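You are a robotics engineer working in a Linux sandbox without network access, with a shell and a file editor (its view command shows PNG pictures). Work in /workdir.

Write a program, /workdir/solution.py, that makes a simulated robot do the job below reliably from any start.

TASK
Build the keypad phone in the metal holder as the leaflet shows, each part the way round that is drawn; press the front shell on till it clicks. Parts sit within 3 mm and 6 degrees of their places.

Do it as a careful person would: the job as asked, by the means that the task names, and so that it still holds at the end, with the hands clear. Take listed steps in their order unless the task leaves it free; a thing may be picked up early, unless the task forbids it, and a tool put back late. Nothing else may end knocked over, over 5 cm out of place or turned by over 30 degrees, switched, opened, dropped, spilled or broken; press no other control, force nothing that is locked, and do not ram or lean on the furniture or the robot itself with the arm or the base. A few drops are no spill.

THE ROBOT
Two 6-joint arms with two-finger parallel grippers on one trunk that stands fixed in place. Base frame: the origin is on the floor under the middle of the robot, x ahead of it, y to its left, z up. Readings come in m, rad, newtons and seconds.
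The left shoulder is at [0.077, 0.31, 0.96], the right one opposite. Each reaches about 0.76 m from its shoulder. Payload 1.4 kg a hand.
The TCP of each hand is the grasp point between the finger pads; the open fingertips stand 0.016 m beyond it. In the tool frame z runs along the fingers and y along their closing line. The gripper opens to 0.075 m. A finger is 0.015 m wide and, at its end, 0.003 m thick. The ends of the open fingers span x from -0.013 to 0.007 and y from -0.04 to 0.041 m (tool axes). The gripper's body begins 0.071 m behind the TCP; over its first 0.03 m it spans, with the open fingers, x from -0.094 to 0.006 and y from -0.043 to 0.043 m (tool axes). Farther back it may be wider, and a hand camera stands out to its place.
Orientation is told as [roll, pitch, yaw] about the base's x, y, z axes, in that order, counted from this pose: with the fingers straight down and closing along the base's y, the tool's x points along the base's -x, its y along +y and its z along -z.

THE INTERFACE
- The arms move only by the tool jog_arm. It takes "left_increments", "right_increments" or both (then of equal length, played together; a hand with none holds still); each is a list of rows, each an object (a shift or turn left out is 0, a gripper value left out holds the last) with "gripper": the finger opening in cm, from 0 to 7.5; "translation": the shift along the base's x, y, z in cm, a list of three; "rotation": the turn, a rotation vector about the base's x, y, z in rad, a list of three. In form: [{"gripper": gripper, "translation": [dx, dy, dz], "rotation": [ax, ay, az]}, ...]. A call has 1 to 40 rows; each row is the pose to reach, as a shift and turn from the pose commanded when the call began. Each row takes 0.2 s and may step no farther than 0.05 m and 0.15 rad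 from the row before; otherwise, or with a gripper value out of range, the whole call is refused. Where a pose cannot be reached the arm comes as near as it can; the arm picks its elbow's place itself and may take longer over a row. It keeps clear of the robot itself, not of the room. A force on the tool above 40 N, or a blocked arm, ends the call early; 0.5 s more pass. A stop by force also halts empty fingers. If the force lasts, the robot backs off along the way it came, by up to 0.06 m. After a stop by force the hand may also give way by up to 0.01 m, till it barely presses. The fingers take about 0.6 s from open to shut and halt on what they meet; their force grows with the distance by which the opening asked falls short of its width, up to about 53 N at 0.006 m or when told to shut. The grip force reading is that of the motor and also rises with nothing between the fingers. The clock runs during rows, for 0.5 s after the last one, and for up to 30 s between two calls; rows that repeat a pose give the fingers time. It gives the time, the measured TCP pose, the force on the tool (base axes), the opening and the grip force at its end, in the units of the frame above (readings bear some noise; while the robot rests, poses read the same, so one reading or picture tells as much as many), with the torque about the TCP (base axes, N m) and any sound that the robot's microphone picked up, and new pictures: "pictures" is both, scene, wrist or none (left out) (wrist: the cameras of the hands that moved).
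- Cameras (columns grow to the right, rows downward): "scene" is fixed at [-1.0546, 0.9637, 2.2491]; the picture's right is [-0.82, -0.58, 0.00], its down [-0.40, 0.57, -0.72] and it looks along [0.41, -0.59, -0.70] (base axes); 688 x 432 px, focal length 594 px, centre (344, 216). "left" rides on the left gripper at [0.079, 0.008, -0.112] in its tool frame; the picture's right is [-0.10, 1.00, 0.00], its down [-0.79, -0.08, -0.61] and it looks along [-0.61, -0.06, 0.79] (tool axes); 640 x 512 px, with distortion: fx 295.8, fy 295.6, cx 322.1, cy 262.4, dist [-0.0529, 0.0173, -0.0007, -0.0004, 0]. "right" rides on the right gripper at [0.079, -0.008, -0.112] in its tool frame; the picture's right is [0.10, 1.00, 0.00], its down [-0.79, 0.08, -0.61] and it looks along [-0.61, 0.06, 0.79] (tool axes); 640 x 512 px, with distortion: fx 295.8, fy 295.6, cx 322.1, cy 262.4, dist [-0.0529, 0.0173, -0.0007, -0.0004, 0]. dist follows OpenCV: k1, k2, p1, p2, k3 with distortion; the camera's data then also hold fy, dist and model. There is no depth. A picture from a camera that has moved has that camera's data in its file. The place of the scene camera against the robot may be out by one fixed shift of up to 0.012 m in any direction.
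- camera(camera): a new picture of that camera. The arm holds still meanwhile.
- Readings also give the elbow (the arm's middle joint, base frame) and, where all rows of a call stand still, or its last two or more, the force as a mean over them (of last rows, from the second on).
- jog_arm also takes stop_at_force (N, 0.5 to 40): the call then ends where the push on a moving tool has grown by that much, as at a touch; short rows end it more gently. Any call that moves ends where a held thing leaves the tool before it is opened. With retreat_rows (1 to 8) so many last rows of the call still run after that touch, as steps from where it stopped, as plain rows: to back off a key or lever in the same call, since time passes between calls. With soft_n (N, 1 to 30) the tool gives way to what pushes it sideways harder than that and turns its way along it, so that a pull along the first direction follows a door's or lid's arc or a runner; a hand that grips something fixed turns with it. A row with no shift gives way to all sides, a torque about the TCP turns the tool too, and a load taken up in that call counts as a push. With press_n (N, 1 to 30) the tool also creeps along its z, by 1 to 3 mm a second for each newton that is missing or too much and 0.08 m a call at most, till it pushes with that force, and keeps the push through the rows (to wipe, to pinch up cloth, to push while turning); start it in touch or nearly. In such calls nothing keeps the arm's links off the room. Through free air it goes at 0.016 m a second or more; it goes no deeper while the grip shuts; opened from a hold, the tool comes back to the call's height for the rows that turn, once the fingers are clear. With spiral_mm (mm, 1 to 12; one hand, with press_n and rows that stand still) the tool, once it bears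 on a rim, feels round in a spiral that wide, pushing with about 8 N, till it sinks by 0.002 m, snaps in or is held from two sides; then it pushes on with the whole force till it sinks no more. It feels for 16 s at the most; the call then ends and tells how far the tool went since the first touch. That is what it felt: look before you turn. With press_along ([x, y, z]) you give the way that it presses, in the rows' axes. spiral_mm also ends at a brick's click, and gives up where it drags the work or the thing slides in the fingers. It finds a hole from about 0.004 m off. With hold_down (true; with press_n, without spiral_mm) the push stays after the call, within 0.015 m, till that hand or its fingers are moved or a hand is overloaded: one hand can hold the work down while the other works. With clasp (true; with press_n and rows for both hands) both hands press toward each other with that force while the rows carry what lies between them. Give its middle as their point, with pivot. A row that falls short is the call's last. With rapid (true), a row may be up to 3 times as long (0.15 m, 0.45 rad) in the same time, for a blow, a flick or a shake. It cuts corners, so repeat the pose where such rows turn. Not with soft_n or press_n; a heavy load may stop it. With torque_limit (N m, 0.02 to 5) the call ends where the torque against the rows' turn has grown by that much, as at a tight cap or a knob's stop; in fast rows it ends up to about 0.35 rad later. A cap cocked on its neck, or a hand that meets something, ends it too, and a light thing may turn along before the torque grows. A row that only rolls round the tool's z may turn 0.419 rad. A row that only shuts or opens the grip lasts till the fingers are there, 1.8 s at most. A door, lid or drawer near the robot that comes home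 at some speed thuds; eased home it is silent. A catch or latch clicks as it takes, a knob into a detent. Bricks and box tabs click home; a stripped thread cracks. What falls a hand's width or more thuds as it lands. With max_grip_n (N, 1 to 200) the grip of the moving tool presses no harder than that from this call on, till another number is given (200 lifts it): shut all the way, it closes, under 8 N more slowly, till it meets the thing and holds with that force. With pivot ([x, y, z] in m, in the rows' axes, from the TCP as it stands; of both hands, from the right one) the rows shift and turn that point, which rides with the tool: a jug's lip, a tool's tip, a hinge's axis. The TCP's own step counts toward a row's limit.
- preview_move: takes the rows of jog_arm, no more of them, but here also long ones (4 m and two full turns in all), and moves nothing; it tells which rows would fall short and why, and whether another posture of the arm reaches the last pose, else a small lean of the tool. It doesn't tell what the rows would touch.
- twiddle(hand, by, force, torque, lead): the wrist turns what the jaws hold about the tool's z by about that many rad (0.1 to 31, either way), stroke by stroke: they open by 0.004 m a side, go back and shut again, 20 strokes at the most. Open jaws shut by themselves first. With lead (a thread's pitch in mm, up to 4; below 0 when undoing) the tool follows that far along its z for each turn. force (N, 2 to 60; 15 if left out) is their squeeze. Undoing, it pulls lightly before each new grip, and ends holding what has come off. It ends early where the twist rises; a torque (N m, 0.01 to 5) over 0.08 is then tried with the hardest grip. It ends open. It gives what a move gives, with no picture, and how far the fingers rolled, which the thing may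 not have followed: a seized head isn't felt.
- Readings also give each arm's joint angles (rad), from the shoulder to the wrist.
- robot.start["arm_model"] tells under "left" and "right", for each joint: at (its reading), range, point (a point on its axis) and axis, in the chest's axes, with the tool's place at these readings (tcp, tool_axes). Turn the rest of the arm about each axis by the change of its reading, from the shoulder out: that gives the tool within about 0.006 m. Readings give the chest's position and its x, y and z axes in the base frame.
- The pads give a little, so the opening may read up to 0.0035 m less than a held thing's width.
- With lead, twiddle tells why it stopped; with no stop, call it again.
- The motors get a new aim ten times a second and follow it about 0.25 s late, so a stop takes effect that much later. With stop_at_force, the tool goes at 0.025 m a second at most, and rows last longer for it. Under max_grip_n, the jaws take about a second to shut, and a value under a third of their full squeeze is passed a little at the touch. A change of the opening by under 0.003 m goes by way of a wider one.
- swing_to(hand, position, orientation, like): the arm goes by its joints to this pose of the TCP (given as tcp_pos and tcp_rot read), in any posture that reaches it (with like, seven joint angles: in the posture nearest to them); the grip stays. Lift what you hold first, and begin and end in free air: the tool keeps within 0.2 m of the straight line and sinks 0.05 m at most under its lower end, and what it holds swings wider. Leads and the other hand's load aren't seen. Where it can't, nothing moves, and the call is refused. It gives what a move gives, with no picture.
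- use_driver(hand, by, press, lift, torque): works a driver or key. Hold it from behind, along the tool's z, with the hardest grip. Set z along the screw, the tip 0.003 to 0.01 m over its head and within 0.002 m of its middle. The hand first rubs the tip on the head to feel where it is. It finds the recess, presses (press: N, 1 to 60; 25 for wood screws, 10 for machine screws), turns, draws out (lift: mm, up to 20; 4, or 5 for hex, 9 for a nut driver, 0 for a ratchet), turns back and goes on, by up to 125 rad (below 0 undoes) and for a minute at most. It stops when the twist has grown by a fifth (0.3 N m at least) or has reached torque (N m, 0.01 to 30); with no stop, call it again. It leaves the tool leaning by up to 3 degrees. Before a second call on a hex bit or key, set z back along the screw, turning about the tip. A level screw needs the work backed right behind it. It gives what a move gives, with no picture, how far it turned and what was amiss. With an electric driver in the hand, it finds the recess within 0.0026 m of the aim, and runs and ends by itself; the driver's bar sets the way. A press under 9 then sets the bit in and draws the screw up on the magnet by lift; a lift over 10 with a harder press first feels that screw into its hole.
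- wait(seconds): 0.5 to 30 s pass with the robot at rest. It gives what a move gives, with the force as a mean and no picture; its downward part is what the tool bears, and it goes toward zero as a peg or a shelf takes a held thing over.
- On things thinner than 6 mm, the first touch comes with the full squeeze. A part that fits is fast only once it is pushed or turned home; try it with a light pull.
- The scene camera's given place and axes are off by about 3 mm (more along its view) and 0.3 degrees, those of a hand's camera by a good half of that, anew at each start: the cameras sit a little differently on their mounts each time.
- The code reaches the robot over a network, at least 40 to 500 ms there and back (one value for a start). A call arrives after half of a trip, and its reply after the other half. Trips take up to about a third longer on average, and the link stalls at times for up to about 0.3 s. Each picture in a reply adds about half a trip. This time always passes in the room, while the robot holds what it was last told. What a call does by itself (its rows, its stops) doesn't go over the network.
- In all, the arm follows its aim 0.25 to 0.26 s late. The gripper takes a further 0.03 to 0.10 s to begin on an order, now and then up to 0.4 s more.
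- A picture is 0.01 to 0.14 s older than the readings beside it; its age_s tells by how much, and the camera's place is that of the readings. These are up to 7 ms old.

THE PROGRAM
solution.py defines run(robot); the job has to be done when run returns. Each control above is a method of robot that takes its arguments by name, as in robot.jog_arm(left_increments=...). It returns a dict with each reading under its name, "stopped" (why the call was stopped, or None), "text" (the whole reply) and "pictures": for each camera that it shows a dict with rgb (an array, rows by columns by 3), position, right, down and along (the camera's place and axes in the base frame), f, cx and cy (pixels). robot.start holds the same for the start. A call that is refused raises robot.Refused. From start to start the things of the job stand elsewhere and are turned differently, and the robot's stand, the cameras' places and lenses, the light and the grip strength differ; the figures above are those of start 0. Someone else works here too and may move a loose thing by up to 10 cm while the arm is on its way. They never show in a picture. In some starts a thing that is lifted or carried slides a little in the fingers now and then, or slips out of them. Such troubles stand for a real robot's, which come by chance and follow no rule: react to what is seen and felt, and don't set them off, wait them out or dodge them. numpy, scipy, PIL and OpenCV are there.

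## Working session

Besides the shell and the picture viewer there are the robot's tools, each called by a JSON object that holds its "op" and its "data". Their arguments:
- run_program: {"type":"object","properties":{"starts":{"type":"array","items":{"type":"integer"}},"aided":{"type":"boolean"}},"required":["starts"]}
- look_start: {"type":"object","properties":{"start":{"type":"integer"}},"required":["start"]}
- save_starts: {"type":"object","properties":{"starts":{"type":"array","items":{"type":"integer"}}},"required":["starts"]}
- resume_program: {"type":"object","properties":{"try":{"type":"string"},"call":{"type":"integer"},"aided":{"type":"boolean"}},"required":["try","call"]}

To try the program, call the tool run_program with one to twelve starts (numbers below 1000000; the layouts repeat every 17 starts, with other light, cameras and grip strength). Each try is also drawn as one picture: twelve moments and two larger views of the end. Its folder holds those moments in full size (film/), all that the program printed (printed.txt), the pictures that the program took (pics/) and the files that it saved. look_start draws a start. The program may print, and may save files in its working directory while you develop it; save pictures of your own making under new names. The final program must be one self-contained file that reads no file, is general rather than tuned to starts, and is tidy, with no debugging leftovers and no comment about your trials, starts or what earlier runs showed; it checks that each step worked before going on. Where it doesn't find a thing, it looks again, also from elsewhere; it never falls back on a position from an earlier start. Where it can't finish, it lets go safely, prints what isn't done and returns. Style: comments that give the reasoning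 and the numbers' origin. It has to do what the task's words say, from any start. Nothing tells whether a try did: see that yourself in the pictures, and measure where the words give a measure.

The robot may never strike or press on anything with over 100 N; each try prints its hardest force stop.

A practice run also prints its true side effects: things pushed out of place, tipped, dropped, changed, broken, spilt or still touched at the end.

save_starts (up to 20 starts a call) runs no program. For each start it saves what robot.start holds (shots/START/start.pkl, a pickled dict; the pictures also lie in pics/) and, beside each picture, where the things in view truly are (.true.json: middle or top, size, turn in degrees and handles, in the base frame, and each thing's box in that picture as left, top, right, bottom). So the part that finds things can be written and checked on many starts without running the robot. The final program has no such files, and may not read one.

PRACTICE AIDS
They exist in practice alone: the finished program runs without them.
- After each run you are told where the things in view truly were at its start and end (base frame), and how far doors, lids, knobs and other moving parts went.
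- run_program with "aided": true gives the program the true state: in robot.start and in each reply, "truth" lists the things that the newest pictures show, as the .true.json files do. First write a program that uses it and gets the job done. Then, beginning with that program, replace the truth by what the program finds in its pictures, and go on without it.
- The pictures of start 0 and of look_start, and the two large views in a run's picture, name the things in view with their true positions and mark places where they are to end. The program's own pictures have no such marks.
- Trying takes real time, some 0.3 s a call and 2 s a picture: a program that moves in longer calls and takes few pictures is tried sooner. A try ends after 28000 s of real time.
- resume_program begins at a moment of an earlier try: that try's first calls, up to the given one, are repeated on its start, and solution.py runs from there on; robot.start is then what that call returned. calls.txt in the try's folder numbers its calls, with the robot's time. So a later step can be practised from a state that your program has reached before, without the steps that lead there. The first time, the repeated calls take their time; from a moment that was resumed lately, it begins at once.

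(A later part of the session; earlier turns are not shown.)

View /tmp/a.png

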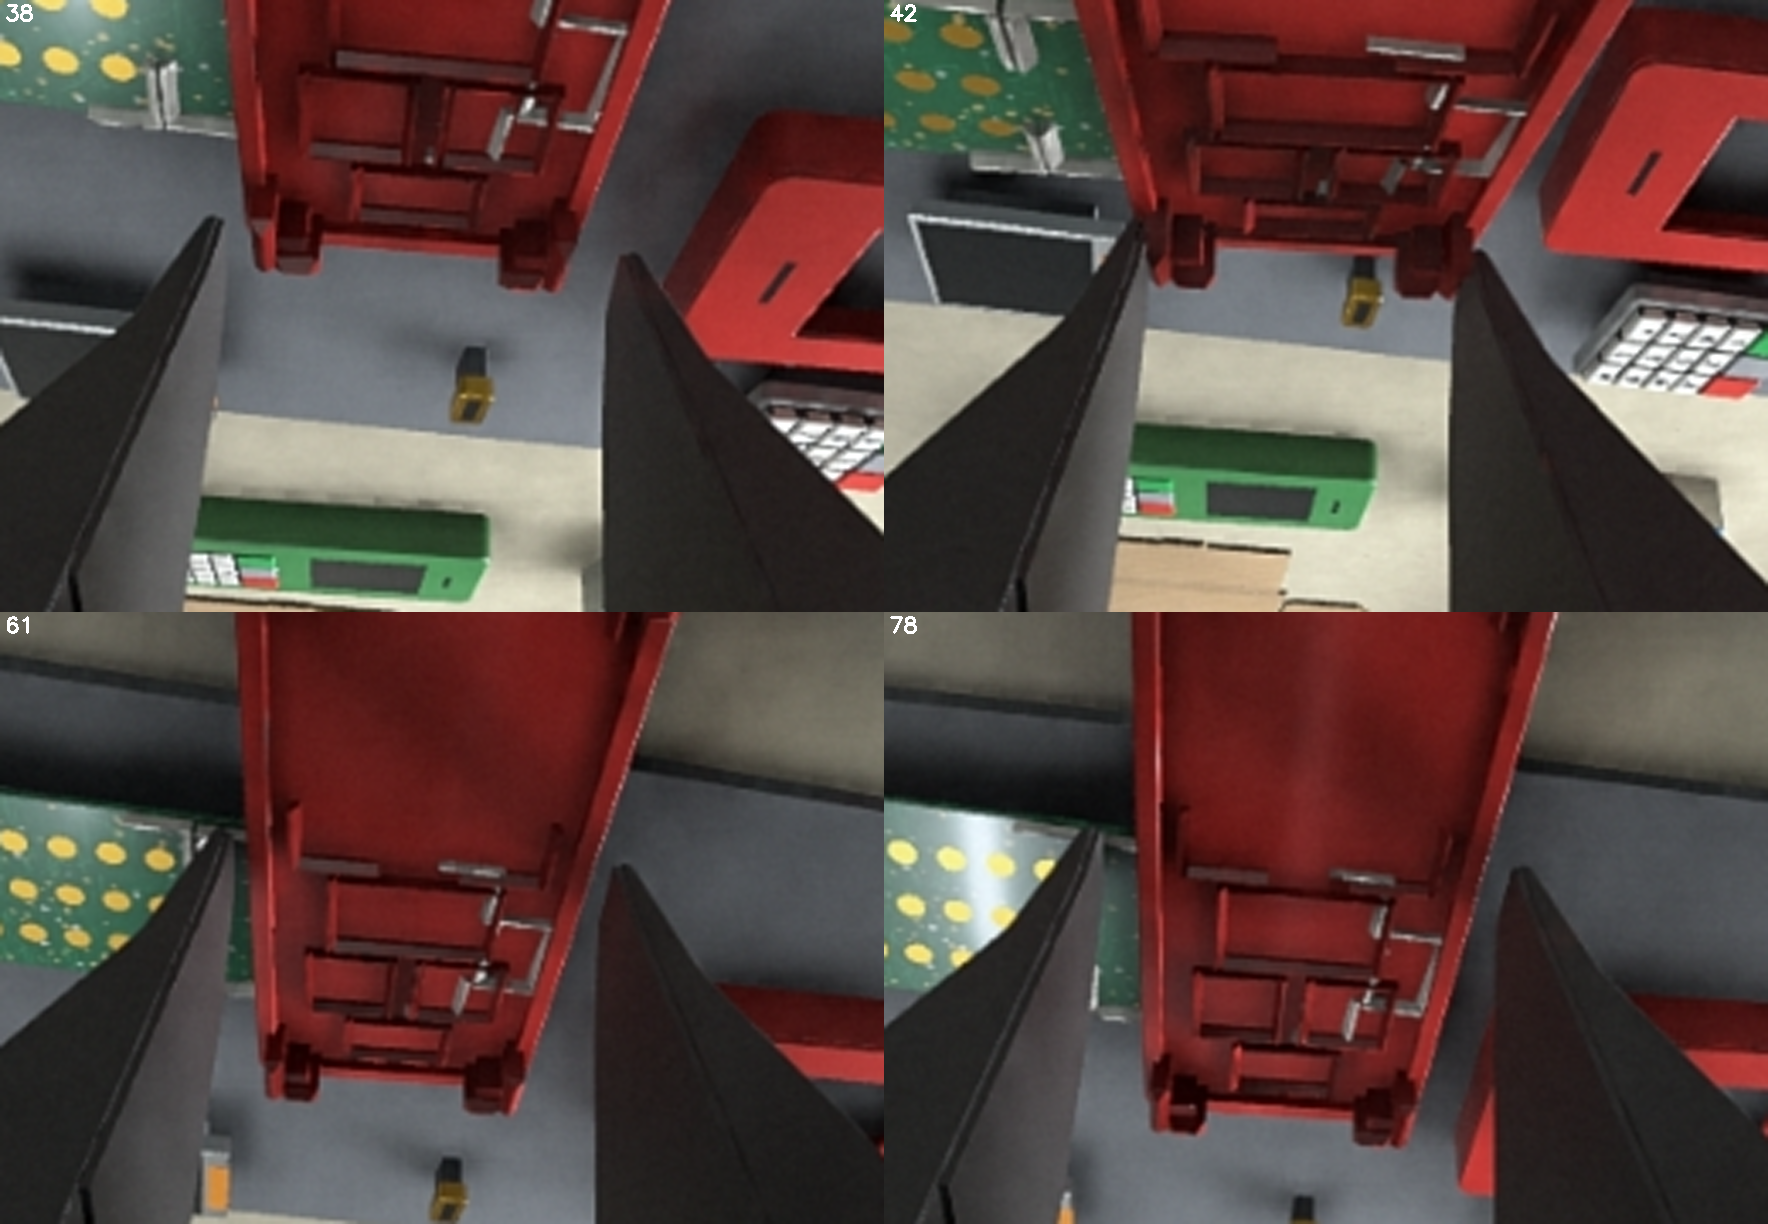

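```bash
cd /workdir; ls; wc -l src/*; cat dev/mk.sh; ls runs 2>/dev/null | tail -5
```

```text
dev
pics
runs
shots
solution.py
src
start0
  116 src/a_geometry.py
  233 src/b_shapes.py
  235 src/c_vision.py
  316 src/d_arm.py
  210 src/e_world.py
  150 src/f_plan.py
  511 src/g_job.py
 1771 total
#!/bin/bash
# main.py: the clean program; solution.py: the same with debug lines and the recorder
# mk.sh [final | RUN PART [extra.py]]
cd /workdir; cat src/*.py dev/addon.py > dev/dbg.py; cat src/*.py | grep -v '#D$' > dev/main.py
if [ "$1" = final ]; then cp dev/main.py solution.py
elif [ -n "$1" ]; then f=$(ls /workdir/runs/$1*/cp_$2.pkl); sed "s#^RESUME = None#RESUME = '$f'#" dev/dbg.py > solution.py; grep "^CP $(echo $2 | tr _ ' ')" $(dirname $f)/notes.txt; [ -n "$3" ] && cat dev/$3 >> solution.py
else cp dev/dbg.py solution.py; fi
python -c "import ast;ast.parse(open('solution.py').read());ast.parse(open('dev/main.py').read())"
020_start16
020_start20
021_start16
021_start20
022_start20
```

```bash
cd /workdir; cat src/g_job.py
```

```text
# --------------------------------------------------------------------------
# The job.
# --------------------------------------------------------------------------

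GRIP_FORCE = 15          # N; the parts weigh a few grams
MOVED = spread(4, 1.5, 3, 7)             # how far a thing that was nudged is sought around its place
PUSH = 4.0               # commanded beyond the seat; the arm gives about 1 mm for each newton
BAR = np.array([0, -1.0, 12.8])          # on the front shell, between its windows
SLID = np.diag([2.5, 0.3, 2.5, 0.03, 0.15, 0.03]) ** 2   # how a part can slide between the pads (tool axes)


class Setback(Failure):
    """A step went wrong in a way that another try can mend."""


def lay_out():
    """The holder, the mats, and the parts in the leaflet's order."""
    fixed = (0.1, 0.05)
    holder = Thing('holder', holder_shape(), PLATE, fixed)
    rear = Part('rear shell', rear_shape(), holder, (0, 0, 0), 4,
                [(0.6,), (1.4,), (6, 53, 50, 12), (6, -53, 50, 12)], lying=(6, 10))
    board = Part('main board', board_shape(), rear, (0, 0, 8.7), 3.5, [(-3,), (0.3,)])
    battery = Part('battery', battery_shape(), rear, (0, -24.05, 1.2), 3, [(2.9,), (3.6,)])
    torch = Part('torch', torch_shape(), rear, (0, 48.15, 1.2), 3, [(2.9,), (3.6,)])
    speaker = Part('loudspeaker', speaker_shape(), rear, (0, 14.1, 1.2), 3, [(2.9,), (3.6,)])
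    motor = Part('motor', motor_shape(), rear, (9.5, 32.1, 1.2), 3, [(2.9,), (3.6,)])
    lens = Part('rear camera', lens_shape(), rear, (-9.5, 32.1, 1.2), 3, [(2.9,), (3.6,)])
    earpiece = Part('earpiece', earpiece_shape(), board, (0, 49.5, 1.25), 2, [(1.9,), (0.8,)])
    display = Part('display', display_shape(), board, (0, 20.3, 1.25), 2, [(0.8,), (1.9,)])
    keypad = Part('keypad', keypad_shape(), board, (0, -29, 1.25), 2, [(0.8,), (1.9,)])
    front = Part('front shell', front_shape(), rear, (0, 0, 4), 9, [(6,), (8.6,)], height=MAT + 2, lying=(5, 4))
    mats = []
    for name, length, homes in (
            ('left mat', 270, {rear: (50, -65), battery: (-45, -90), speaker: (-45, -10), lens: (-45, 45),
                               motor: (-45, 100), torch: (40, 60)}),
            ('right mat', 290, {board: (-50, -80), display: (45, -100), earpiece: (45, -25), keypad: (45, 55),
                                front: (-50, 75)})):
        stands = [(*home, *(0.7 * part.shape.size[[1, 0] if part in (speaker, torch) else [0, 1]]))
                  for part, home in homes.items() if part is not front]
        mats.append(Thing(name, mat_shape(length, stands), TABLE, fixed))
        for part, home in homes.items():
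            part.home = mats[-1], flat(*home, (MAT if part is front else STAND) - TABLE)
    crosswise = [flat(yaw=side * angle * DEGREE) for side in (-1, 1) for angle in (90, 78, 102, 66, 114)]
    rear.rests = [(holder, turn) for turn in crosswise]
    for part, stand in ((battery, battery), (display, display), (front, board), (board, board), (keypad, keypad)):
        part.rests = [(stand.home[0], stand.home[1] @ turn) for turn in crosswise]
    for part in (torch, speaker, motor, lens):
        part.pad = battery, (0, 8, 6.7)
    earpiece.pad = board, (0, 21, 1.25)
    return holder, mats, [rear, battery, torch, speaker, motor, lens, board, earpiece, display, keypad, front]


class Job:
    def __init__(self, robot):
        self.robot = robot
        self.holder, self.mats, self.parts = lay_out()
        self.rear, self.motor, self.front = (self.parts[k] for k in (0, 4, -1))
        # Large things are sought first: they explain edges that small ones might be taken for.
        by_size = sorted(self.parts, key=lambda part: -norm(part.shape.size))
        self.world = World(robot, [self.holder] + by_size[:3] + self.mats + by_size[3:])
        self.planner = Planner(self.world, self.is_clear)
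        self.busy = list(self.world.arms)        # the arms that are not parked
        self.hold = self.taken_from = None       # the last part's move, and where the part lay
        self.is_gauged = False                   # whether a touch has told how the part lies in the fingers
        self.unseen = 0                          # pictures in a row that did not show it there
        self.peels, self.is_peeled = 0, False    # see peel()

    def park(self, arm):
        arm.go(hand_pose(280, -430 * arm.chain.mirror, 920), look=False)
        self.busy.remove(arm)

    def make_way(self, arm):
        for other in [other for other in self.busy if other is not arm]:
            self.park(other)

    def is_clear(self, arm, goal):
        self.make_way(arm)
        return arm.is_clear(goal)

    def go(self, arm, goal, opening=None):
        """Moves one arm, with the other out of its way, and looks."""
        self.make_way(arm)
        self.busy = [arm]
        arm.go(goal, opening)
        self.look(arm)
        self.note('go', twist(inv(arm.tool()[0]) @ goal)[:3] @ goal[:3, :3].T * -1)  #D

    def note(self, *words):  #D
        np.set_printoptions(precision=2, suppress=True, linewidth=200)  #D
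        print(f'[{self.robot.n} {self.world.arm.reply["time"]:.0f}s {self.world.arm.side[0]}]', *words, '|', ' '.join(f'{t.name[:6]}:{t.fit.share:.2f}/{t.fit.cost:.0f}' for t in self.world.things if t.fit))  #D
#D
    def look(self, arm):
        self.world.look(arm)
        if arm.opening > 8 and not any(part.hand is arm for part in self.parts):
            self.world.calibrate()

    # ---- finding ----

    def reach(self, point, tip, arm=None):
        """An arm and a pose, as upright as may be, that bring a point of the tool to a point in the room."""
        arms = [arm] if arm else sorted(self.world.arms, key=lambda arm: norm(point[:2] - arm.chain.points[0, :2]))
        for arm, lean in itertools.product(arms, LEANS):
            outward = point[:2] - arm.chain.points[0, :2]
            goal = hand_pose(*point, 0.6 * math.atan2(outward[1], outward[0]), lean) @ inv(flat(*tip))
            joints = arm.chain.inverse(goal)
            if arm.chain.slack(joints) > 0.1 and joints[2] > 0.6 and self.is_clear(arm, goal):
                return arm, goal
        return None, None

    def view(self, point, distance, arm=None, ahead=0):
        """Looks at a point along the fingers, or with the hand so far ahead of it; False if no arm gets there."""
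        arm, goal = self.reach(point, (ahead, 0, distance), arm)
        if arm:
            self.go(arm, goal, 75)
        return arm is not None

    def is_free(self, thing, pose):
        """Whether a thing that is sought can lie at a pose."""
        if thing in self.mats:
            return self.holder.known and (pose[1, 3] > self.world.pose(self.holder)[1, 3]) == (thing is self.mats[0])
        return not any(norm((self.world.pose(other) - pose)[:2, 3]) < 5 for other in self.parts
                       if other.known and other.fit and norm(other.shape.size) < 30)

    def notice(self):
        """Seeks all that is still unknown in the newest picture."""
        for thing in self.world.things:
            if not thing.known and self.world.seek(thing, functools.partial(self.is_free, thing)):
                self.note('found', thing.name, self.world.pose(thing)[:3, 3], round(yaw_of(self.world.pose(thing)) / DEGREE, 1), round(tilt_of(self.world.pose(thing)) / DEGREE, 1), thing.fit.shares)  #D
                if thing in self.mats and self.world.pose(thing)[0, 1] < 0:
                    self.world.turn(thing, math.pi)

    def find(self, thing, around):
        """Looks over the bench, outward from a point, from high up and then from nearer."""
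        grid = [np.array([x, y, STAND]) for x in (270, 380, 490, 590) for y in range(-280, 321, 150)]
        grid.sort(key=lambda point: norm(point - around))
        views = [(around, 130), (around, 65)] + [(point, 130) for point in grid[:4]]
        views += [(point, 65) for point in grid[:6]] + [(point, 110) for point in grid[4:]]
        for point, distance in views:
            if not thing.known and self.view(point, distance):
                self.notice()
        if not thing.known:
            raise Failure(f'the {thing.name} is nowhere to be seen')

    def survey(self):
        """Each arm learns its errors at the holder, then looks over its mat."""
        self.find(self.holder, np.array([430, 30, STAND]))
        for arm in sorted(self.world.arms, key=lambda arm: arm not in self.busy):
            for ahead, aside in ((0, 0), (-70, 140), (50, 140)):
                if self.view(self.world.pose(self.holder)[:3, 3] + [ahead, -aside * arm.chain.mirror, 0], 130, arm):
                    self.notice()
        for part in self.parts:
            mat, home = part.home
            if mat.known and not part.known and self.view((self.world.pose(mat) @ home)[:3, 3], 65):
                self.notice()

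    # ---- moving a part ----

    def lying(self, part):
        """A loose part's pose. A tilt within the fit's errors is taken for none."""
        pose = self.world.pose(part)
        return levelled(pose) if tilt_of(pose) < 3 * DEGREE else pose

    def confirm(self, part):
        """Makes sure that the newest picture shows a loose part where it is thought to be."""
        if not part.fit and not self.world.track(part, MOVED):
            part.known = False
            self.notice()
            raise Setback(f'the {part.name} is not where it was')

    def holds(self, part):
        """The fingers shut all the way when a part slips out."""
        return part.hand is not None and part.hand.opening > 0.5 * min(part.shape.size[:2])

    def confirm_held(self, part):
        """Makes sure that the part is in the hand, and measures it anew if it has slid."""
        if not self.holds(part):
            raise Setback(f'the {part.name} has slipped out')
        share = part.fit.share if part.fit and part.fit.cost < 14 else 0
        into_part = adjoint(inv(part.estimate.value))
        # It counts as slid only if it fits clearly better elsewhere.
        if share < 0.8 and self.world.track(part, into_part @ SLID @ into_part.T, max(0.62, share + 0.18)):
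            self.is_gauged = False
            self.note('slid', twist(self.hold.grip.pose @ part.estimate.value), share)  #D
        self.unseen = 0 if part.fit else self.unseen + 1
        if not part.fit: self.note('unseen')  #D
        if self.unseen > 2:
            raise Setback(f'the {part.name} is not to be seen in the fingers')

    def pick(self, part, move):
        arm, grip, world = move.arm, move.grip, self.world
        opening = min(75, grip.width + 2 * move.gaps[0])
        planned = self.lying(part)
        self.go(arm, raised(planned @ grip.pose, 50), max(opening, 40))
        self.confirm(part)
        if part is self.rear:
            self.notice()        # it may lie across another part
        if np.abs(mapped(planned, part.shape.corners) - mapped(self.lying(part), part.shape.corners)).max() > 8:
            raise Setback(f'the {part.name} has moved')

        def approach(height):
            """Gives how far the fingertips end from the grip: along the pads, across them, and up."""
            self.go(arm, raised(self.lying(part) @ grip.pose, height), opening)
            self.confirm(part)
            goal = self.lying(part) @ grip.pose
            miss = mapped(arm.tool()[0], FINGERTIP) - mapped(goal, FINGERTIP)
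            return np.abs(miss @ flat(yaw=yaw_of(goal))[:3, :3])

        hover = part.shape.size[2] - grip.tip + 3 + 60 * tilt_of(self.lying(part))
        approach(hover + 6)
        for _ in range(4):
            miss = approach(hover)
            self.note('hover', miss)  #D
            if miss[0] < 2.5 and miss[1] < 0.5 * move.gaps[0]:
                break
        for attempt in range(7):
            miss = approach(0)
            self.note('down', miss)  #D
            if (miss < np.array([1.3, 1.0, 0.5]) * (1 + 0.15 * attempt)).all():
                break
        else:
            raise Setback(f'the fingers do not get down around the {part.name}')
        arm.grip(0, relief=0.5, max_grip_n=GRIP_FORCE)
        self.hold, self.taken_from, self.is_gauged, self.unseen = move, self.lying(part), False, 0
        world.hand_over(part, arm)
        self.note('shut', round(arm.opening, 2), grip.width, arm.reply[arm.side + '_finger_force'])  #D
        if not grip.width - 4.5 < arm.opening < grip.width + 2.5:
            self.release(part, 4)
            raise Setback(f'the fingers did not close on the {part.name}')
        world.centre(part, grip.pose)
        before = part.estimate.value  #D
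        under = self.lying_under(part) if part is self.rear and not self.is_peeled else None
        if under:
            self.peel(part, under)
        else:
            arm.follow(arm.rise(22), look=True)
            self.look(arm)
            self.confirm_held(part)
        self.note('lifted', round(arm.opening, 2), twist(inv(grip.pose) @ inv(part.estimate.value)), twist(inv(before) @ part.estimate.value))  #D

    def lying_under(self, part):
        """Another part that this one lies across, or None."""
        for other in self.parts:
            if other.known and other is not part:
                points = mapped(inv(self.world.pose(part)) @ self.world.pose(other), other.shape.points)
                if (np.abs(points[:, :2]) < part.shape.size[:2] / 2).all(1).any():
                    return other
        return None

    def peel(self, part, under):
        """Lifts a part off another, whose ribs may be caught in it.

        It is rolled about its long edge, which meanwhile holds the other down.
        Each new try rolls farther and presses harder.
        """
        arm, world = part.hand, self.world
        side = np.sign((inv(world.pose(part)) @ world.pose(under))[0, 3])
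        edge = inv(arm.tool()[0]) @ world.pose(part) @ flat(side * part.shape.size[0] / 2)
        angle, push = min(14 + 3 * self.peels, 20) * DEGREE, min(6 + 3 * self.peels, 12)
        self.peels += 1
        stages = [(0, 0), (0, -push), (angle / 2, -push), (angle, -push), (angle, 16), (0, 28)]
        path = [raised(arm.command @ edge @ motion([0, 0, 0, 0, side * roll, 0]) @ inv(edge), height)
                for a, b in itertools.pairwise(stages) for roll, height in np.linspace(a, b, 7)[1:]]
        arm.follow(path, look=True)
        self.look(arm)
        self.confirm_held(part)
        if not under.fit and not world.track(under, MOVED):
            under.known = False
            raise Setback(f'the {under.name} has come up with the {part.name}')
        self.is_peeled = True

    def offsets(self, part, base, place):
        """Where the corners of the part's underside are, from their places."""
        corners = part.shape.corners
        return mapped(inv(self.world.pose(base) @ place) @ self.world.pose(part), corners) - corners

    def miss(self, part, move):
        """How far the held part's worst corner is aside of its place, and how high the part is."""
        self.confirm_held(part)
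        slide = twist(move.grip.pose @ part.estimate.value)
        if move.seating and (norm(slide[:3]) > 5 or norm(slide[3:]) > 12 * DEGREE):
            raise Setback(f'the {part.name} has slid in the fingers')
        offsets = self.offsets(part, move.base, move.place)
        self.note('at', offsets.mean(0), norm(offsets[:, :2], axis=1).max().round(2), np.sqrt(np.diag(self.world.kalman.doubt(self.world.relative(self.world.locate(move.base), part)[1]))[:3]), move.arm.reply[move.arm.side + '_ft_force'])  #D
        return norm(offsets[:, :2], axis=1).max(), offsets[:, 2].mean()

    def carry(self, part, move, height):
        """Brings the held part to a height over its place."""
        self.go(move.arm, raised(self.world.pose(move.base) @ move.place @ inv(part.estimate.value), height))
        return self.miss(part, move)

    def touch_down(self, part, move):
        """Brings the held part down on a stand or a pad.

        One picture cannot tell a small part's distance from the camera; the
        height of what it touches does.
        """
        self.carry(part, move, 15)
        for attempt in range(8):
            aside, height = self.carry(part, move, 3)
            # A stand is 0.7 times as wide as its part; a pad is wider than it.
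            tolerance = 4 if move.base in self.parts else (0.15 + 0.01 * attempt) * min(*part.shape.size[:2], 15) + 0.3
            if aside < tolerance:
                move.arm.sink(height + PUSH + 1)
                self.look(move.arm)
                self.confirm_held(part)
                heights = self.offsets(part, move.base, move.place)[:, 2]
                self.note('TOUCH', heights, move.arm.reply[move.arm.side + '_ft_force'])  #D
                # Its lowest corner touches; as the arm is soft, a tilted part is turned half way back.
                self.world.pin(part, move.base, raised(move.place, np.ptp(heights) / 4), spread(50, 0.15, 50, 50))
                self.is_gauged = True
                if self.miss(part, move)[0] < 1.3 * tolerance:
                    return
        raise Setback(f'the {part.name} does not come down where it should')

    def insert(self, part, move):
        """Sets the held part into its seat. Each try begins above the guides."""
        arm, world = move.arm, self.world

        def is_down(limit):
            world.kalman.loosen(move.base.estimate, spread(0.08, 0.01, 0.01, 0.05))     # it has play too
            self.look(arm)
            if part is self.front and self.has_clicked():
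                return True
            aside, height = self.miss(part, move)
            return height < limit and aside < 1

        hover = part.entry + 1.5
        if not part.pad:
            self.carry(part, move, hover + 16)
            self.carry(part, move, hover + 4)
        for attempt in range(12):
            if part.pad and not self.is_gauged:
                self.touch_down(part, move.onto(*part.pad))
                self.carry(part, move, hover + 5)
            aside, height = self.carry(part, move, hover)
            if aside > 0.6 + 0.06 * attempt or (part.pad and not self.is_gauged):
                continue
            arm.sink(height + (2 * PUSH if part is self.front else PUSH))
            self.note('sunk')  #D
            if is_down(1.0):
                return
            offset = world.pose(move.base)[:3, :3] @ move.place[:3, :3] @ self.offsets(part, move.base, move.place).mean(0)
            if norm(offset[:2]) < 1.8:
                arm.rub(-np.r_[offset[:2], 2])
                self.note('rubbed')  #D
                # Below the chamfer, what holds it up is the fingertips: it will drop the rest.
                if is_down(np.clip(part.entry - 1.3, 1, 3)):
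                    return
        raise Setback(f'the {part.name} does not go into its place')

    def release(self, part, gap):
        """Opens the fingers by a gap and draws them straight up."""
        arm = part.hand
        self.world.hand_over(part, None)
        arm.grip(arm.opening + 0.5 + 2 * gap)        # the pads had given by 0.5 mm
        self.world.kalman.loosen(part.estimate, spread(0.5, 0.6, 2, 1.5))
        arm.follow(arm.rise(25), look=True)
        self.look(arm)

    def seat_near(self, part):
        """Of the seats that are the same to a part, the one it is nearest to; and its corners' offsets."""
        return min(((seat, self.offsets(part, part.parent, seat)) for seat in part.seats), key=lambda pair: norm(pair[1]))

    def check_seat(self, part):
        """Looks at a part that was put in from more nearly above: one view cannot tell high from near."""
        world = self.world
        self.view(world.pose(part)[:3, 3], 45, world.arm, ahead=30)
        self.confirm(part)
        seat, offsets = self.seat_near(part)
        self.note('SEAT', part.name, offsets.mean(0), norm(offsets[:, :2], axis=1).max().round(2), offsets[:, 2])  #D
        # The front shell may still ride on its catches.
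        if norm(offsets[:, :2], axis=1).max() > 1.3 or offsets[:, 2].max() > (3.5 if part is self.front else 1.25):
            return False
        # From here on it is a landmark for its base, within the pocket's play.
        size = norm(part.shape.size[:2])
        world.kalman.loosen(part.estimate, spread(0.1, 0.2, 20 / size, 10 / size))
        world.pin(part, part.parent, seat, spread(0.3, 2 if part is self.front else 0.2, 15 / size, 40 / size))
        return True

    def way_back(self, part):
        """The move that lays the held part down again: on its pad, where it lay, or from the phone onto its stand."""
        if part.pad:
            return self.hold.onto(*part.pad)
        arm, grip, gap = self.hold.arm, self.hold.grip, self.hold.gaps[0]
        place = inv(self.world.pose(self.holder)) @ self.taken_from
        moves = [Move(arm, grip, (gap, gap), self.holder, place, False, math.inf)]
        mat, home = part.home
        if mat.known and part is not self.rear and (np.abs(place[:2, 3]) < self.rear.shape.size[:2] / 2).all():
            for quarter in range(4):
                turned = home @ flat(yaw=quarter * math.pi / 2)
                moves += self.planner.moves(part, self.taken_from, {(arm, grip): (0, gap)}, mat, turned, False)
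        return min(moves, key=lambda move: move.cost)

    def recover(self, part):
        """After a setback: what is still held is laid down again, and the hand goes up."""
        arm = part.hand or self.world.arm
        if self.holds(part):
            back = self.way_back(part)
            with contextlib.suppress(Setback, Stopped):
                self.touch_down(part, back)
                return self.release(part, back.gaps[1])
            # Failing that, the tool goes to where it would be with the part as it was taken.
            with contextlib.suppress(Stopped):
                for height in (15, 5, 1) if self.holds(part) else ():
                    self.go(arm, raised(self.world.pose(back.base) @ back.place @ back.grip.pose, height))
        if part.hand:
            self.release(part, 2.5)
        else:
            arm.follow(arm.rise(25), look=True)
            self.look(arm)

    def advance(self, part):
        """Takes a part one move further: onto a stand for a new grip, or into its seat."""
        mat, home = part.home
        if part is self.motor and mat.known:         # it is round, but laid out square to its mat
            self.world.turn(part, yaw_of(inv(self.world.pose(part)) @ self.world.pose(mat)))
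        move = self.planner.plan(part, self.lying(part))
        if move is None:
            part.known = False
            raise Setback(f'no grip on the {part.name} takes it to its seat')
        self.note('PLAN', part.name, move.arm.side, 'lean', round(move.grip.lean / DEGREE), 'tip', move.grip.tip, 'width', move.grip.width, 'gaps', move.gaps, 'to', move.base.name, round(yaw_of(move.place) / DEGREE), 'yaw', round(move.arm.chain.heading(self.lying(part) @ move.grip.pose)[1] / DEGREE), 'cost', round(move.cost, 1))  #D
        move.grip.cost += 0.7        # should this fail, other grips get their turn
        self.pick(part, move)
        if move.seating:
            self.insert(part, move)
        else:
            self.touch_down(part, move)
        self.release(part, move.gaps[1])

    def has_clicked(self):
        return any(arm.clicked for arm in self.world.arms)

    def install(self, part):
        for arm in self.world.arms:
            arm.clicked = False
        for _ in range(14):
            try:
                mat, home = part.home
                self.find(part, self.world.pose(part)[:3, 3] if part.estimate.value[2, 3] else
                          (self.world.pose(mat) @ home)[:3, 3])
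                if np.abs(self.seat_near(part)[1]).max() < 4:
                    # A front shell that has clicked must not be lifted: the whole phone would come along.
                    if self.check_seat(part) or (part is self.front and self.has_clicked()):
                        part.installed = True
                        return
                    print(f'Trying again: the {part.name} is not down in its seat.')
                self.advance(part)
            except (Setback, Stopped) as setback:
                print(f'Trying again: {setback}.')
                self.setbacks = getattr(self, 'setbacks', 0) + 1  #D
                if self.setbacks > LIMIT: raise Failure('too many setbacks')  #D
                self.recover(part)
        raise Failure(f'the {part.name} could not be fitted')

    def snap(self):
        """Unless it clicked when it was pushed on, presses the front shell with the shut fingertips."""
        world, front = self.world, self.front
        if self.has_clicked():
            return
        arm, goal = self.reach(mapped(world.pose(front), BAR), FINGERTIP)
        if arm is None:
            raise Failure('the front shell is out of reach')
        hold = inv(world.pose(front)) @ goal
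        for depth in (12, 22, 32):       # each mm gives 0.5 to 1 N
            for height in (25, 8, 3, 3, 3, 3):
                self.go(arm, raised(world.pose(front) @ hold, height), 0)
                self.confirm(front)
                miss = mapped(inv(world.pose(front)) @ arm.tool()[0], FINGERTIP) - BAR
                self.note('over', miss)  #D
                if height == 3 and norm(miss[:2]) < 2:
                    break
            arm.sink(miss[2] + depth)
            self.note('PRESS', depth, arm.clicked, arm.reply[arm.side + '_ft_force'], mapped(inv(world.pose(front)) @ arm.tool()[0], FINGERTIP) - BAR)  #D
            world.kalman.loosen(front.estimate, spread(0.3, 1.5, 1, 0.3))
            arm.follow(arm.rise(25), look=True)
            self.look(arm)
            self.note('after', twist(inv(world.pose(front.parent) @ front.seats[0]) @ world.pose(front)))  #D
            if self.has_clicked():
                return
        raise Failure('the front shell does not click')

    def withdraw(self):
        """Lays down what is still held and takes the hands away."""
        steps = [functools.partial(self.recover, part) for part in self.parts if part.hand]
        for step in steps + [functools.partial(self.park, arm) for arm in self.busy]:
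            try:
                step()
            except (Failure, self.robot.Refused) as failure:
                print(f'While withdrawing: {failure}.')


def run(robot):
    job = Job(robot)
    job = restore(job)  #D
    if job.holder.known: job.survey = lambda: None  #D
    try:
        job.survey()
        for part in job.parts:
            if part.installed: continue  #D
            checkpoint(job, part.name)  #D
            job.install(part)
        checkpoint(job, 'press')  #D
        job.snap()
        print('The phone is built, and its front shell has clicked on.')
    except (Failure, robot.Refused) as failure:
        undone = [f'fitting the {part.name}' for part in job.parts if not part.installed]
        print(f'Giving up: {failure}. Not done: {", ".join(undone + ["pressing the front shell on"])}.')
    finally:
        job.withdraw()
```

```bash
cd /workdir; cat src/d_arm.py
```

```text
# --------------------------------------------------------------------------
# One Kalman filter for all poses and for the arms' errors.
# --------------------------------------------------------------------------

class Estimate:
    """A pose or a list of numbers, and its slot in the filter."""

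    def __init__(self, value, slot):
        self.value, self.slot = value, slot

    def nudge(self, change):
        self.value = self.value @ motion(change) if self.value.ndim == 2 else self.value + change


class Filter:
    def __init__(self):
        self.covariance = np.zeros((0, 0))
        self.estimates = []

    def add(self, value, covariance):
        size = len(self.covariance)
        estimate = Estimate(value, slice(size, size + len(covariance)))
        self.covariance = np.pad(self.covariance, (0, len(covariance)))
        self.loosen(estimate, covariance)
        self.estimates.append(estimate)
        return estimate

    def rows(self, estimate, block=np.eye(6)):
        rows = np.zeros((len(block), len(self.covariance)))
        rows[:, estimate.slot] = block
        return rows

    def doubt(self, rows):
        return rows @ self.covariance @ rows.T

    def loosen(self, estimate, covariance):
        self.covariance[estimate.slot, estimate.slot] += covariance

    def recast(self, estimate, value, rows):
        """Gives the estimate a new value whose error follows from the old errors by rows."""
        estimate.value = value
        self.covariance[estimate.slot] = rows @ self.covariance
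        self.covariance[:, estimate.slot] = self.covariance @ rows.T

    def reset(self, estimate, value, covariance):
        self.recast(estimate, value, 0 * self.rows(estimate))
        self.loosen(estimate, covariance)

    def update(self, predict, measured, weights, pull):
        """Takes in normal equations for a twist from a measured pose.

        predict() gives that pose as the estimates have it, and its rows.
        """
        total = np.zeros(len(self.covariance))
        for _ in range(3):
            pose, rows = predict()
            gain = self.covariance @ rows.T @ inv(np.eye(6) + weights @ self.doubt(rows))
            change = gain @ (pull + weights @ (twist(inv(pose) @ measured) + rows @ total)) - total
            total += change
            for estimate in self.estimates:
                estimate.nudge(change[estimate.slot])
        self.covariance -= gain @ weights @ rows @ self.covariance
        self.covariance = (self.covariance + self.covariance.T) / 2


# --------------------------------------------------------------------------
# The arms.
# --------------------------------------------------------------------------

FINGERS_DOWN = np.diag([-1.0, 1.0, -1.0, 1.0])
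TRANSIT = 812.0          # TCP height at which a held part clears all things by 15 mm
# Friction holds a joint until its command is this far off (rad, from moving each
# joint to and fro). It lands to some 0.6 mm only if it always comes from the same
# side, so every move ends with a glide down, in which each joint first backs off
# by twice its dead band and its backlash.
DEAD_BAND = np.array([0.0025, 0.009, 0.002, 0.005, 0.004, 0.0035])
BACK_OFF = np.array([0.014, 0.026, 0.010, 0.015, 0.014, 0.012])
GLIDE = 15.0             # as commanded; the dead bands take about half of it
EASING = (1, 0.72, 0.5, 0.32, 0.19, 0.1, 0.04, 0.01, 0)
# What the smooth error model leaves unexplained: a part that changes over some
# 60 mm of way, and the backlash, which is new after every move.
WARP = spread(0.8, 0.8, 0.2, 0.2)
WOBBLE = spread(0.4, 0.35, 0.07, 0.07)


class Stopped(Failure):
    """A move was not made, or ended early."""


class Chain:
    """Kinematics from the robot's own arm model."""

    def __init__(self, start, side):
        model, moving = start['arm_model'][side], [0, 1, 3, 4, 5, 6]
        chest = np.array(start['chest position'])
        self.mirror = 1 if side == 'right' else -1
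        self.at, self.limits, self.axes = (np.array(model[key])[moving] for key in ('at', 'range', 'axis'))
        self.axes /= norm(self.axes, axis=1, keepdims=True)
        self.points = 1000 * (np.array(model['point'])[moving] + chest)
        self.tool = flat(*1000 * (model['tcp'] + chest))
        self.tool[:3, :3] = Rotation.from_matrix(np.transpose(model['tool_axes'])).as_matrix()
        self.wrist = mapped(inv(self.tool), self.points[3])
        self.span = norm(np.diff(self.points[1:4], axis=0), axis=1).sum()

    def forward(self, joints):
        """The tool's pose, and its twist for a turn of each joint."""
        pose, points, axes = np.eye(4), [], []
        for point, axis, angle in zip(self.points, self.axes, joints - self.at):
            points.append(mapped(pose, point))
            axes.append(pose[:3, :3] @ axis)
            turn = motion(np.r_[0, 0, 0, axis * angle])
            turn[:3, 3] = point - turn[:3, :3] @ point
            pose = pose @ turn
        pose = pose @ self.tool
        shifts = np.cross(axes, pose[:3, 3] - np.array(points))
        return pose, np.hstack([shifts @ pose[:3, :3], np.array(axes) @ pose[:3, :3]]).T

    def heading(self, pose):
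        """Bearing of the arm, and the hand's yaw counted on from it without a jump."""
        outward = mapped(pose, self.wrist) - self.points[0]
        bearing = math.atan2(outward[1], outward[0])
        return bearing, bearing + math.remainder(math.atan2(-pose[0, 1], pose[1, 1]) - bearing, math.tau)

    def inverse(self, pose):
        """Joint angles for a pose with the fingers downward; None if it is out of reach."""
        bearing, yaw = self.heading(pose)
        if abs(yaw - bearing) > 2.3 or norm(mapped(pose, self.wrist) - self.points[1]) > self.span + 45:
            return None
        joints = np.array([self.mirror * bearing, 0.6, 1.4, 0.9, 1.57, self.mirror * (bearing - yaw)])
        for _ in range(16):
            reached, rates = self.forward(joints)
            error = twist(inv(reached) @ pose)
            if np.abs(error).max() < 1e-4:
                return joints
            step = np.linalg.solve(rates.T @ rates + 1e-7 * np.eye(6), rates.T @ error)
            joints += step * min(1, 0.5 / np.abs(step).max())
            if joints[2] < 0.03:
                break
        return None

    def slack(self, joints):
        """How far the nearest joint is from its limit."""
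        if joints is None:
            return -1.0
        return min((joints - self.limits[:, 0]).min(), (self.limits[:, 1] - joints).min())


class Arm:
    def __init__(self, robot, side, kalman):
        self.robot, self.side, self.kalman = robot, side, kalman
        self.chain = Chain(robot.start, side)
        self.reading = self.read(robot.start)
        self.opening = 1000 * robot.start[side + '_grip_width']
        self.command = self.reading
        self.sag = np.zeros(6)       # command less reading in the middle of the dead bands
        self.landings = 0
        self.reply = robot.start
        self.clicked = False         # whether a catch was heard during a move
        # The readings are off by joint offsets, by bending under the arm's weight
        # and by offsets of the shoulder and of the tool, which has most of the 2
        # to 6 degrees. The camera is off its told place by some 2 mm.
        sigmas = [0.012] * 9 + [4] * 3 + [0.006] * 3 + [5] * 3 + [0.05] * 3
        self.errors = kalman.add(np.zeros(len(sigmas)), np.diag(sigmas) ** 2)
        self.warp, self.wobble = kalman.add(np.zeros(6), WARP), kalman.add(np.zeros(6), WOBBLE)
        data = robot.start['pictures'][side]
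        camera = flat(*1000 * np.array(data['position']))
        camera[:3, :3] = Rotation.from_matrix(np.c_[data['right'], data['down'], data['along']]).as_matrix()
        self.mount = kalman.add(inv(self.reading) @ camera, spread(2, 2, 0.2, 0.2))
        self.effects = self.error_effects(self.reading)

    def read(self, reply):
        pose = flat(*1000 * np.array(reply[self.side + '_tcp_pos']))
        pose[:3, :3] = Rotation.from_euler('xyz', reply[self.side + '_tcp_rot']).as_matrix()
        return pose @ FINGERS_DOWN

    def joints(self, pose):
        joints = self.chain.inverse(pose)
        if joints is None:
            raise Stopped(f'the {self.side} arm cannot reach')
        return joints

    def error_effects(self, pose):
        """Twist of the tool for each of the arm's errors."""
        rates = self.chain.forward(self.joints(pose))[1]
        levers = (pose[:3, :3] @ rates[:3, 1:4])[2] / 400     # weight's lever about the pitch joints
        shoulder = adjoint(inv(pose) @ flat(*self.chain.points[0]))
        return np.hstack([rates, rates[:, 1:4] * levers, shoulder, np.eye(6)])

    def tool(self):
        """Where the tool truly is, and the filter's rows for that."""
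        rows = self.kalman.rows
        pose = self.reading @ motion(self.effects @ self.errors.value + self.warp.value + self.wobble.value)
        return pose, rows(self.errors, self.effects) + rows(self.warp) + rows(self.wobble)

    def camera(self):
        pose, rows = self.tool()
        return pose @ self.mount.value, adjoint(inv(self.mount.value)) @ rows + self.kalman.rows(self.mount)

    def memory(self, pose):
        """The share of the warp that stays on the way to a reading."""
        way = twist(inv(self.reading) @ pose)
        return math.exp(-((norm(way[:3]) + 100 * norm(way[3:]) + 5) / 60) ** 2)

    def reading_for(self, goal):
        """What will be read when the tool truly is at the goal."""
        pose = goal @ inv(motion(self.effects @ self.errors.value))
        error = self.error_effects(pose) @ self.errors.value + self.memory(pose) * self.warp.value
        return goal @ inv(motion(error))

    def row(self, pose):
        return {'translation': ((pose - self.command)[:3, 3] / 10).tolist(),
                'rotation': twist(pose @ inv(self.command))[3:].tolist()}

    def is_clear(self, goal):
        """Asks the robot whether the hand keeps clear of its body at and above a goal."""
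        reading = self.reading_for(goal)
        path = self.line(self.command, raised(reading, 55), coarse=4)
        path.append(flat(-6, 0, -6) @ reading)       # commands lie that far from readings
        reply = self.robot.preview_move(**{self.side + '_increments': list(map(self.row, path))})
        return 'every row is in reach' in reply['text']

    def follow(self, path, opening=None, look=False, wobble=2.0, **options):
        """Sends a list of commanded poses, one a row. Wobble is a multiple of a landing's."""
        while path:
            # A call has 40 rows at most, and its rotation vectors must not flip at pi.
            rows = list(itertools.takewhile(lambda row: norm(row['rotation']) < 2.5, map(self.row, path[:40])))
            if opening is not None:
                rows = [dict(row, gripper=float(np.clip(opening / 10, 0, 7.5))) for row in rows]
            end, path = path[len(rows) - 1], path[len(rows):]
            if look and not path:
                options['pictures'] = 'wrist'
            self.reply = self.robot.jog_arm(**{self.side + '_increments': rows}, **options)
            self.clicked |= 'snap' in self.reply['text'] or 'click' in self.reply['text']
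            reading = self.read(self.reply)
            keep = self.memory(reading)
            self.kalman.recast(self.warp, keep * self.warp.value, keep * self.kalman.rows(self.warp))
            self.kalman.loosen(self.warp, (1 - keep ** 2) * WARP)
            if wobble:
                self.kalman.reset(self.wobble, np.zeros(6), wobble ** 2 * WOBBLE)
            self.reading, self.effects = reading, self.error_effects(reading)
            self.opening = 1000 * self.reply[self.side + '_grip_width']
            self.command = end
            if self.reply['stopped'] or 'out of reach' in self.reply['text']:
                self.command, self.landings = self.biased(reading, np.zeros(6)), 0
                raise Stopped(self.reply['stopped'] or f'the {self.side} arm fell short')

    def biased(self, reading, sides):
        """The command that leaves the arm at a reading, its joints coming from these sides."""
        return self.chain.forward(self.joints(reading) + self.sag + sides * DEAD_BAND)[0]

    def sinking(self, pose):
        """Joint turns for each mm straight down."""
        rates = self.chain.forward(self.joints(pose))[1]
        return np.linalg.solve(rates, np.r_[-pose[2, :3], 0, 0, 0])

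    def line(self, start, end, stride=26.0, coarse=1):
        """Rows from pose to pose that start and end softly and keep a held part level."""
        swing = self.chain.heading(end)[1] - self.chain.heading(start)[1]
        rest = twist(inv(start) @ flat(yaw=-swing) @ end)[3:]
        way = end[:3, 3] - start[:3, 3]
        # The fastest row is 1.5 times the mean, and must stay under 50 mm and 0.15 rad.
        count = math.ceil(max(norm(way) / stride, (abs(swing) + norm(rest)) / 0.09, 1) / coarse)
        path = []
        for k in np.arange(1, count + 1) / count:
            share = k * k * (3 - 2 * k)
            pose = flat(yaw=share * swing) @ start @ motion(np.r_[0, 0, 0, share * rest])
            pose[:3, 3] = start[:3, 3] + share * way
            path.append(pose)
        return path

    def rise(self, height):
        """Rows straight up. The first takes up the dead bands, or the tool would swerve."""
        sinking = self.sinking(self.reading)
        start = self.biased(self.reading, -np.sign(sinking) * (np.abs(sinking) > 1e-4))
        first = min(height, 12.0)
        path = [start] + self.line(start, raised(start, first), 4)
        return path + (self.line(path[-1], raised(start, height)) if height > first else [])

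    def go(self, goal, opening=None, look=True):
        """Brings the tool truly to the goal: by the transit height if it is far."""
        reading = self.reading_for(goal)
        sinking = self.sinking(reading)
        # The joints that going down does not move get fixed sides.
        sides = np.where(np.abs(sinking) > 1e-4, np.sign(sinking), [1, 1, 1, 1, -1, 1])
        joints = self.joints(reading) + self.sag + sides * DEAD_BAND
        aside = sides * np.maximum(0, BACK_OFF - GLIDE * np.abs(sinking))     # is made up early
        glide = [self.chain.forward(joints - share * GLIDE * sinking - share ** 2 * aside)[0] for share in EASING]
        way = reading - self.reading
        far = norm(way[:2, 3]) > 20 or norm(way[:3, :3]) > 0.35
        lift = TRANSIT - self.reading[2, 3] if far else min(way[2, 3] + GLIDE / 2, 25)
        path = self.rise(lift) if lift > 1 else [self.command]
        if far:
            path += self.line(path[-1], raised(glide[0], max(0, TRANSIT - GLIDE / 2 - reading[2, 3])))
        self.follow(path + self.line(path[-1], glide[0]) + glide, opening, look, wobble=1)
        # How far the command was ahead tells the sag: a mean over the last few landings hereabouts.
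        self.landings = min(3, 1 + self.landings * math.exp(-norm(way[:, 3]) / 40 - 3 * norm(way[:3, :3])))
        ahead = joints - self.joints(self.reading) - sides * DEAD_BAND
        sag = np.clip(ahead, -0.04, 0.04)
        self.sag += (sag - self.sag) / self.landings
        # More than that is no sag: the robot has shifted its command, as it does at a stop.
        self.command = self.chain.forward(joints - ahead + sag)[0]

    def sink(self, depth):
        """Goes on straight down after go(), with no joint turning back, and looks."""
        self.follow([raised(self.command, depth * (share - 1)) for share in EASING[1:]], look=True)

    def rub(self, shift):
        """Shifts the command while circling it, which frees a part that sticks on a chamfer."""
        self.follow([flat(*shift * min(1, k / 6)) @ flat(yaw=k) @ flat(2.5 * math.sin(math.pi * k / 16))
                     @ flat(yaw=-k) @ self.command for k in range(1, 17)], look=True)

    def grip(self, opening, relief=1.0, **options):
        """Works the fingers. First a share of the push is taken off, or their shaking lets the arm creep."""
        rest = self.command @ motion(relief * twist(inv(self.command) @ self.biased(self.reading, np.zeros(6))))
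        self.follow(self.line(self.command, rest, 3), wobble=0)
        self.follow([rest] * 2, opening, wobble=0, **options)
```

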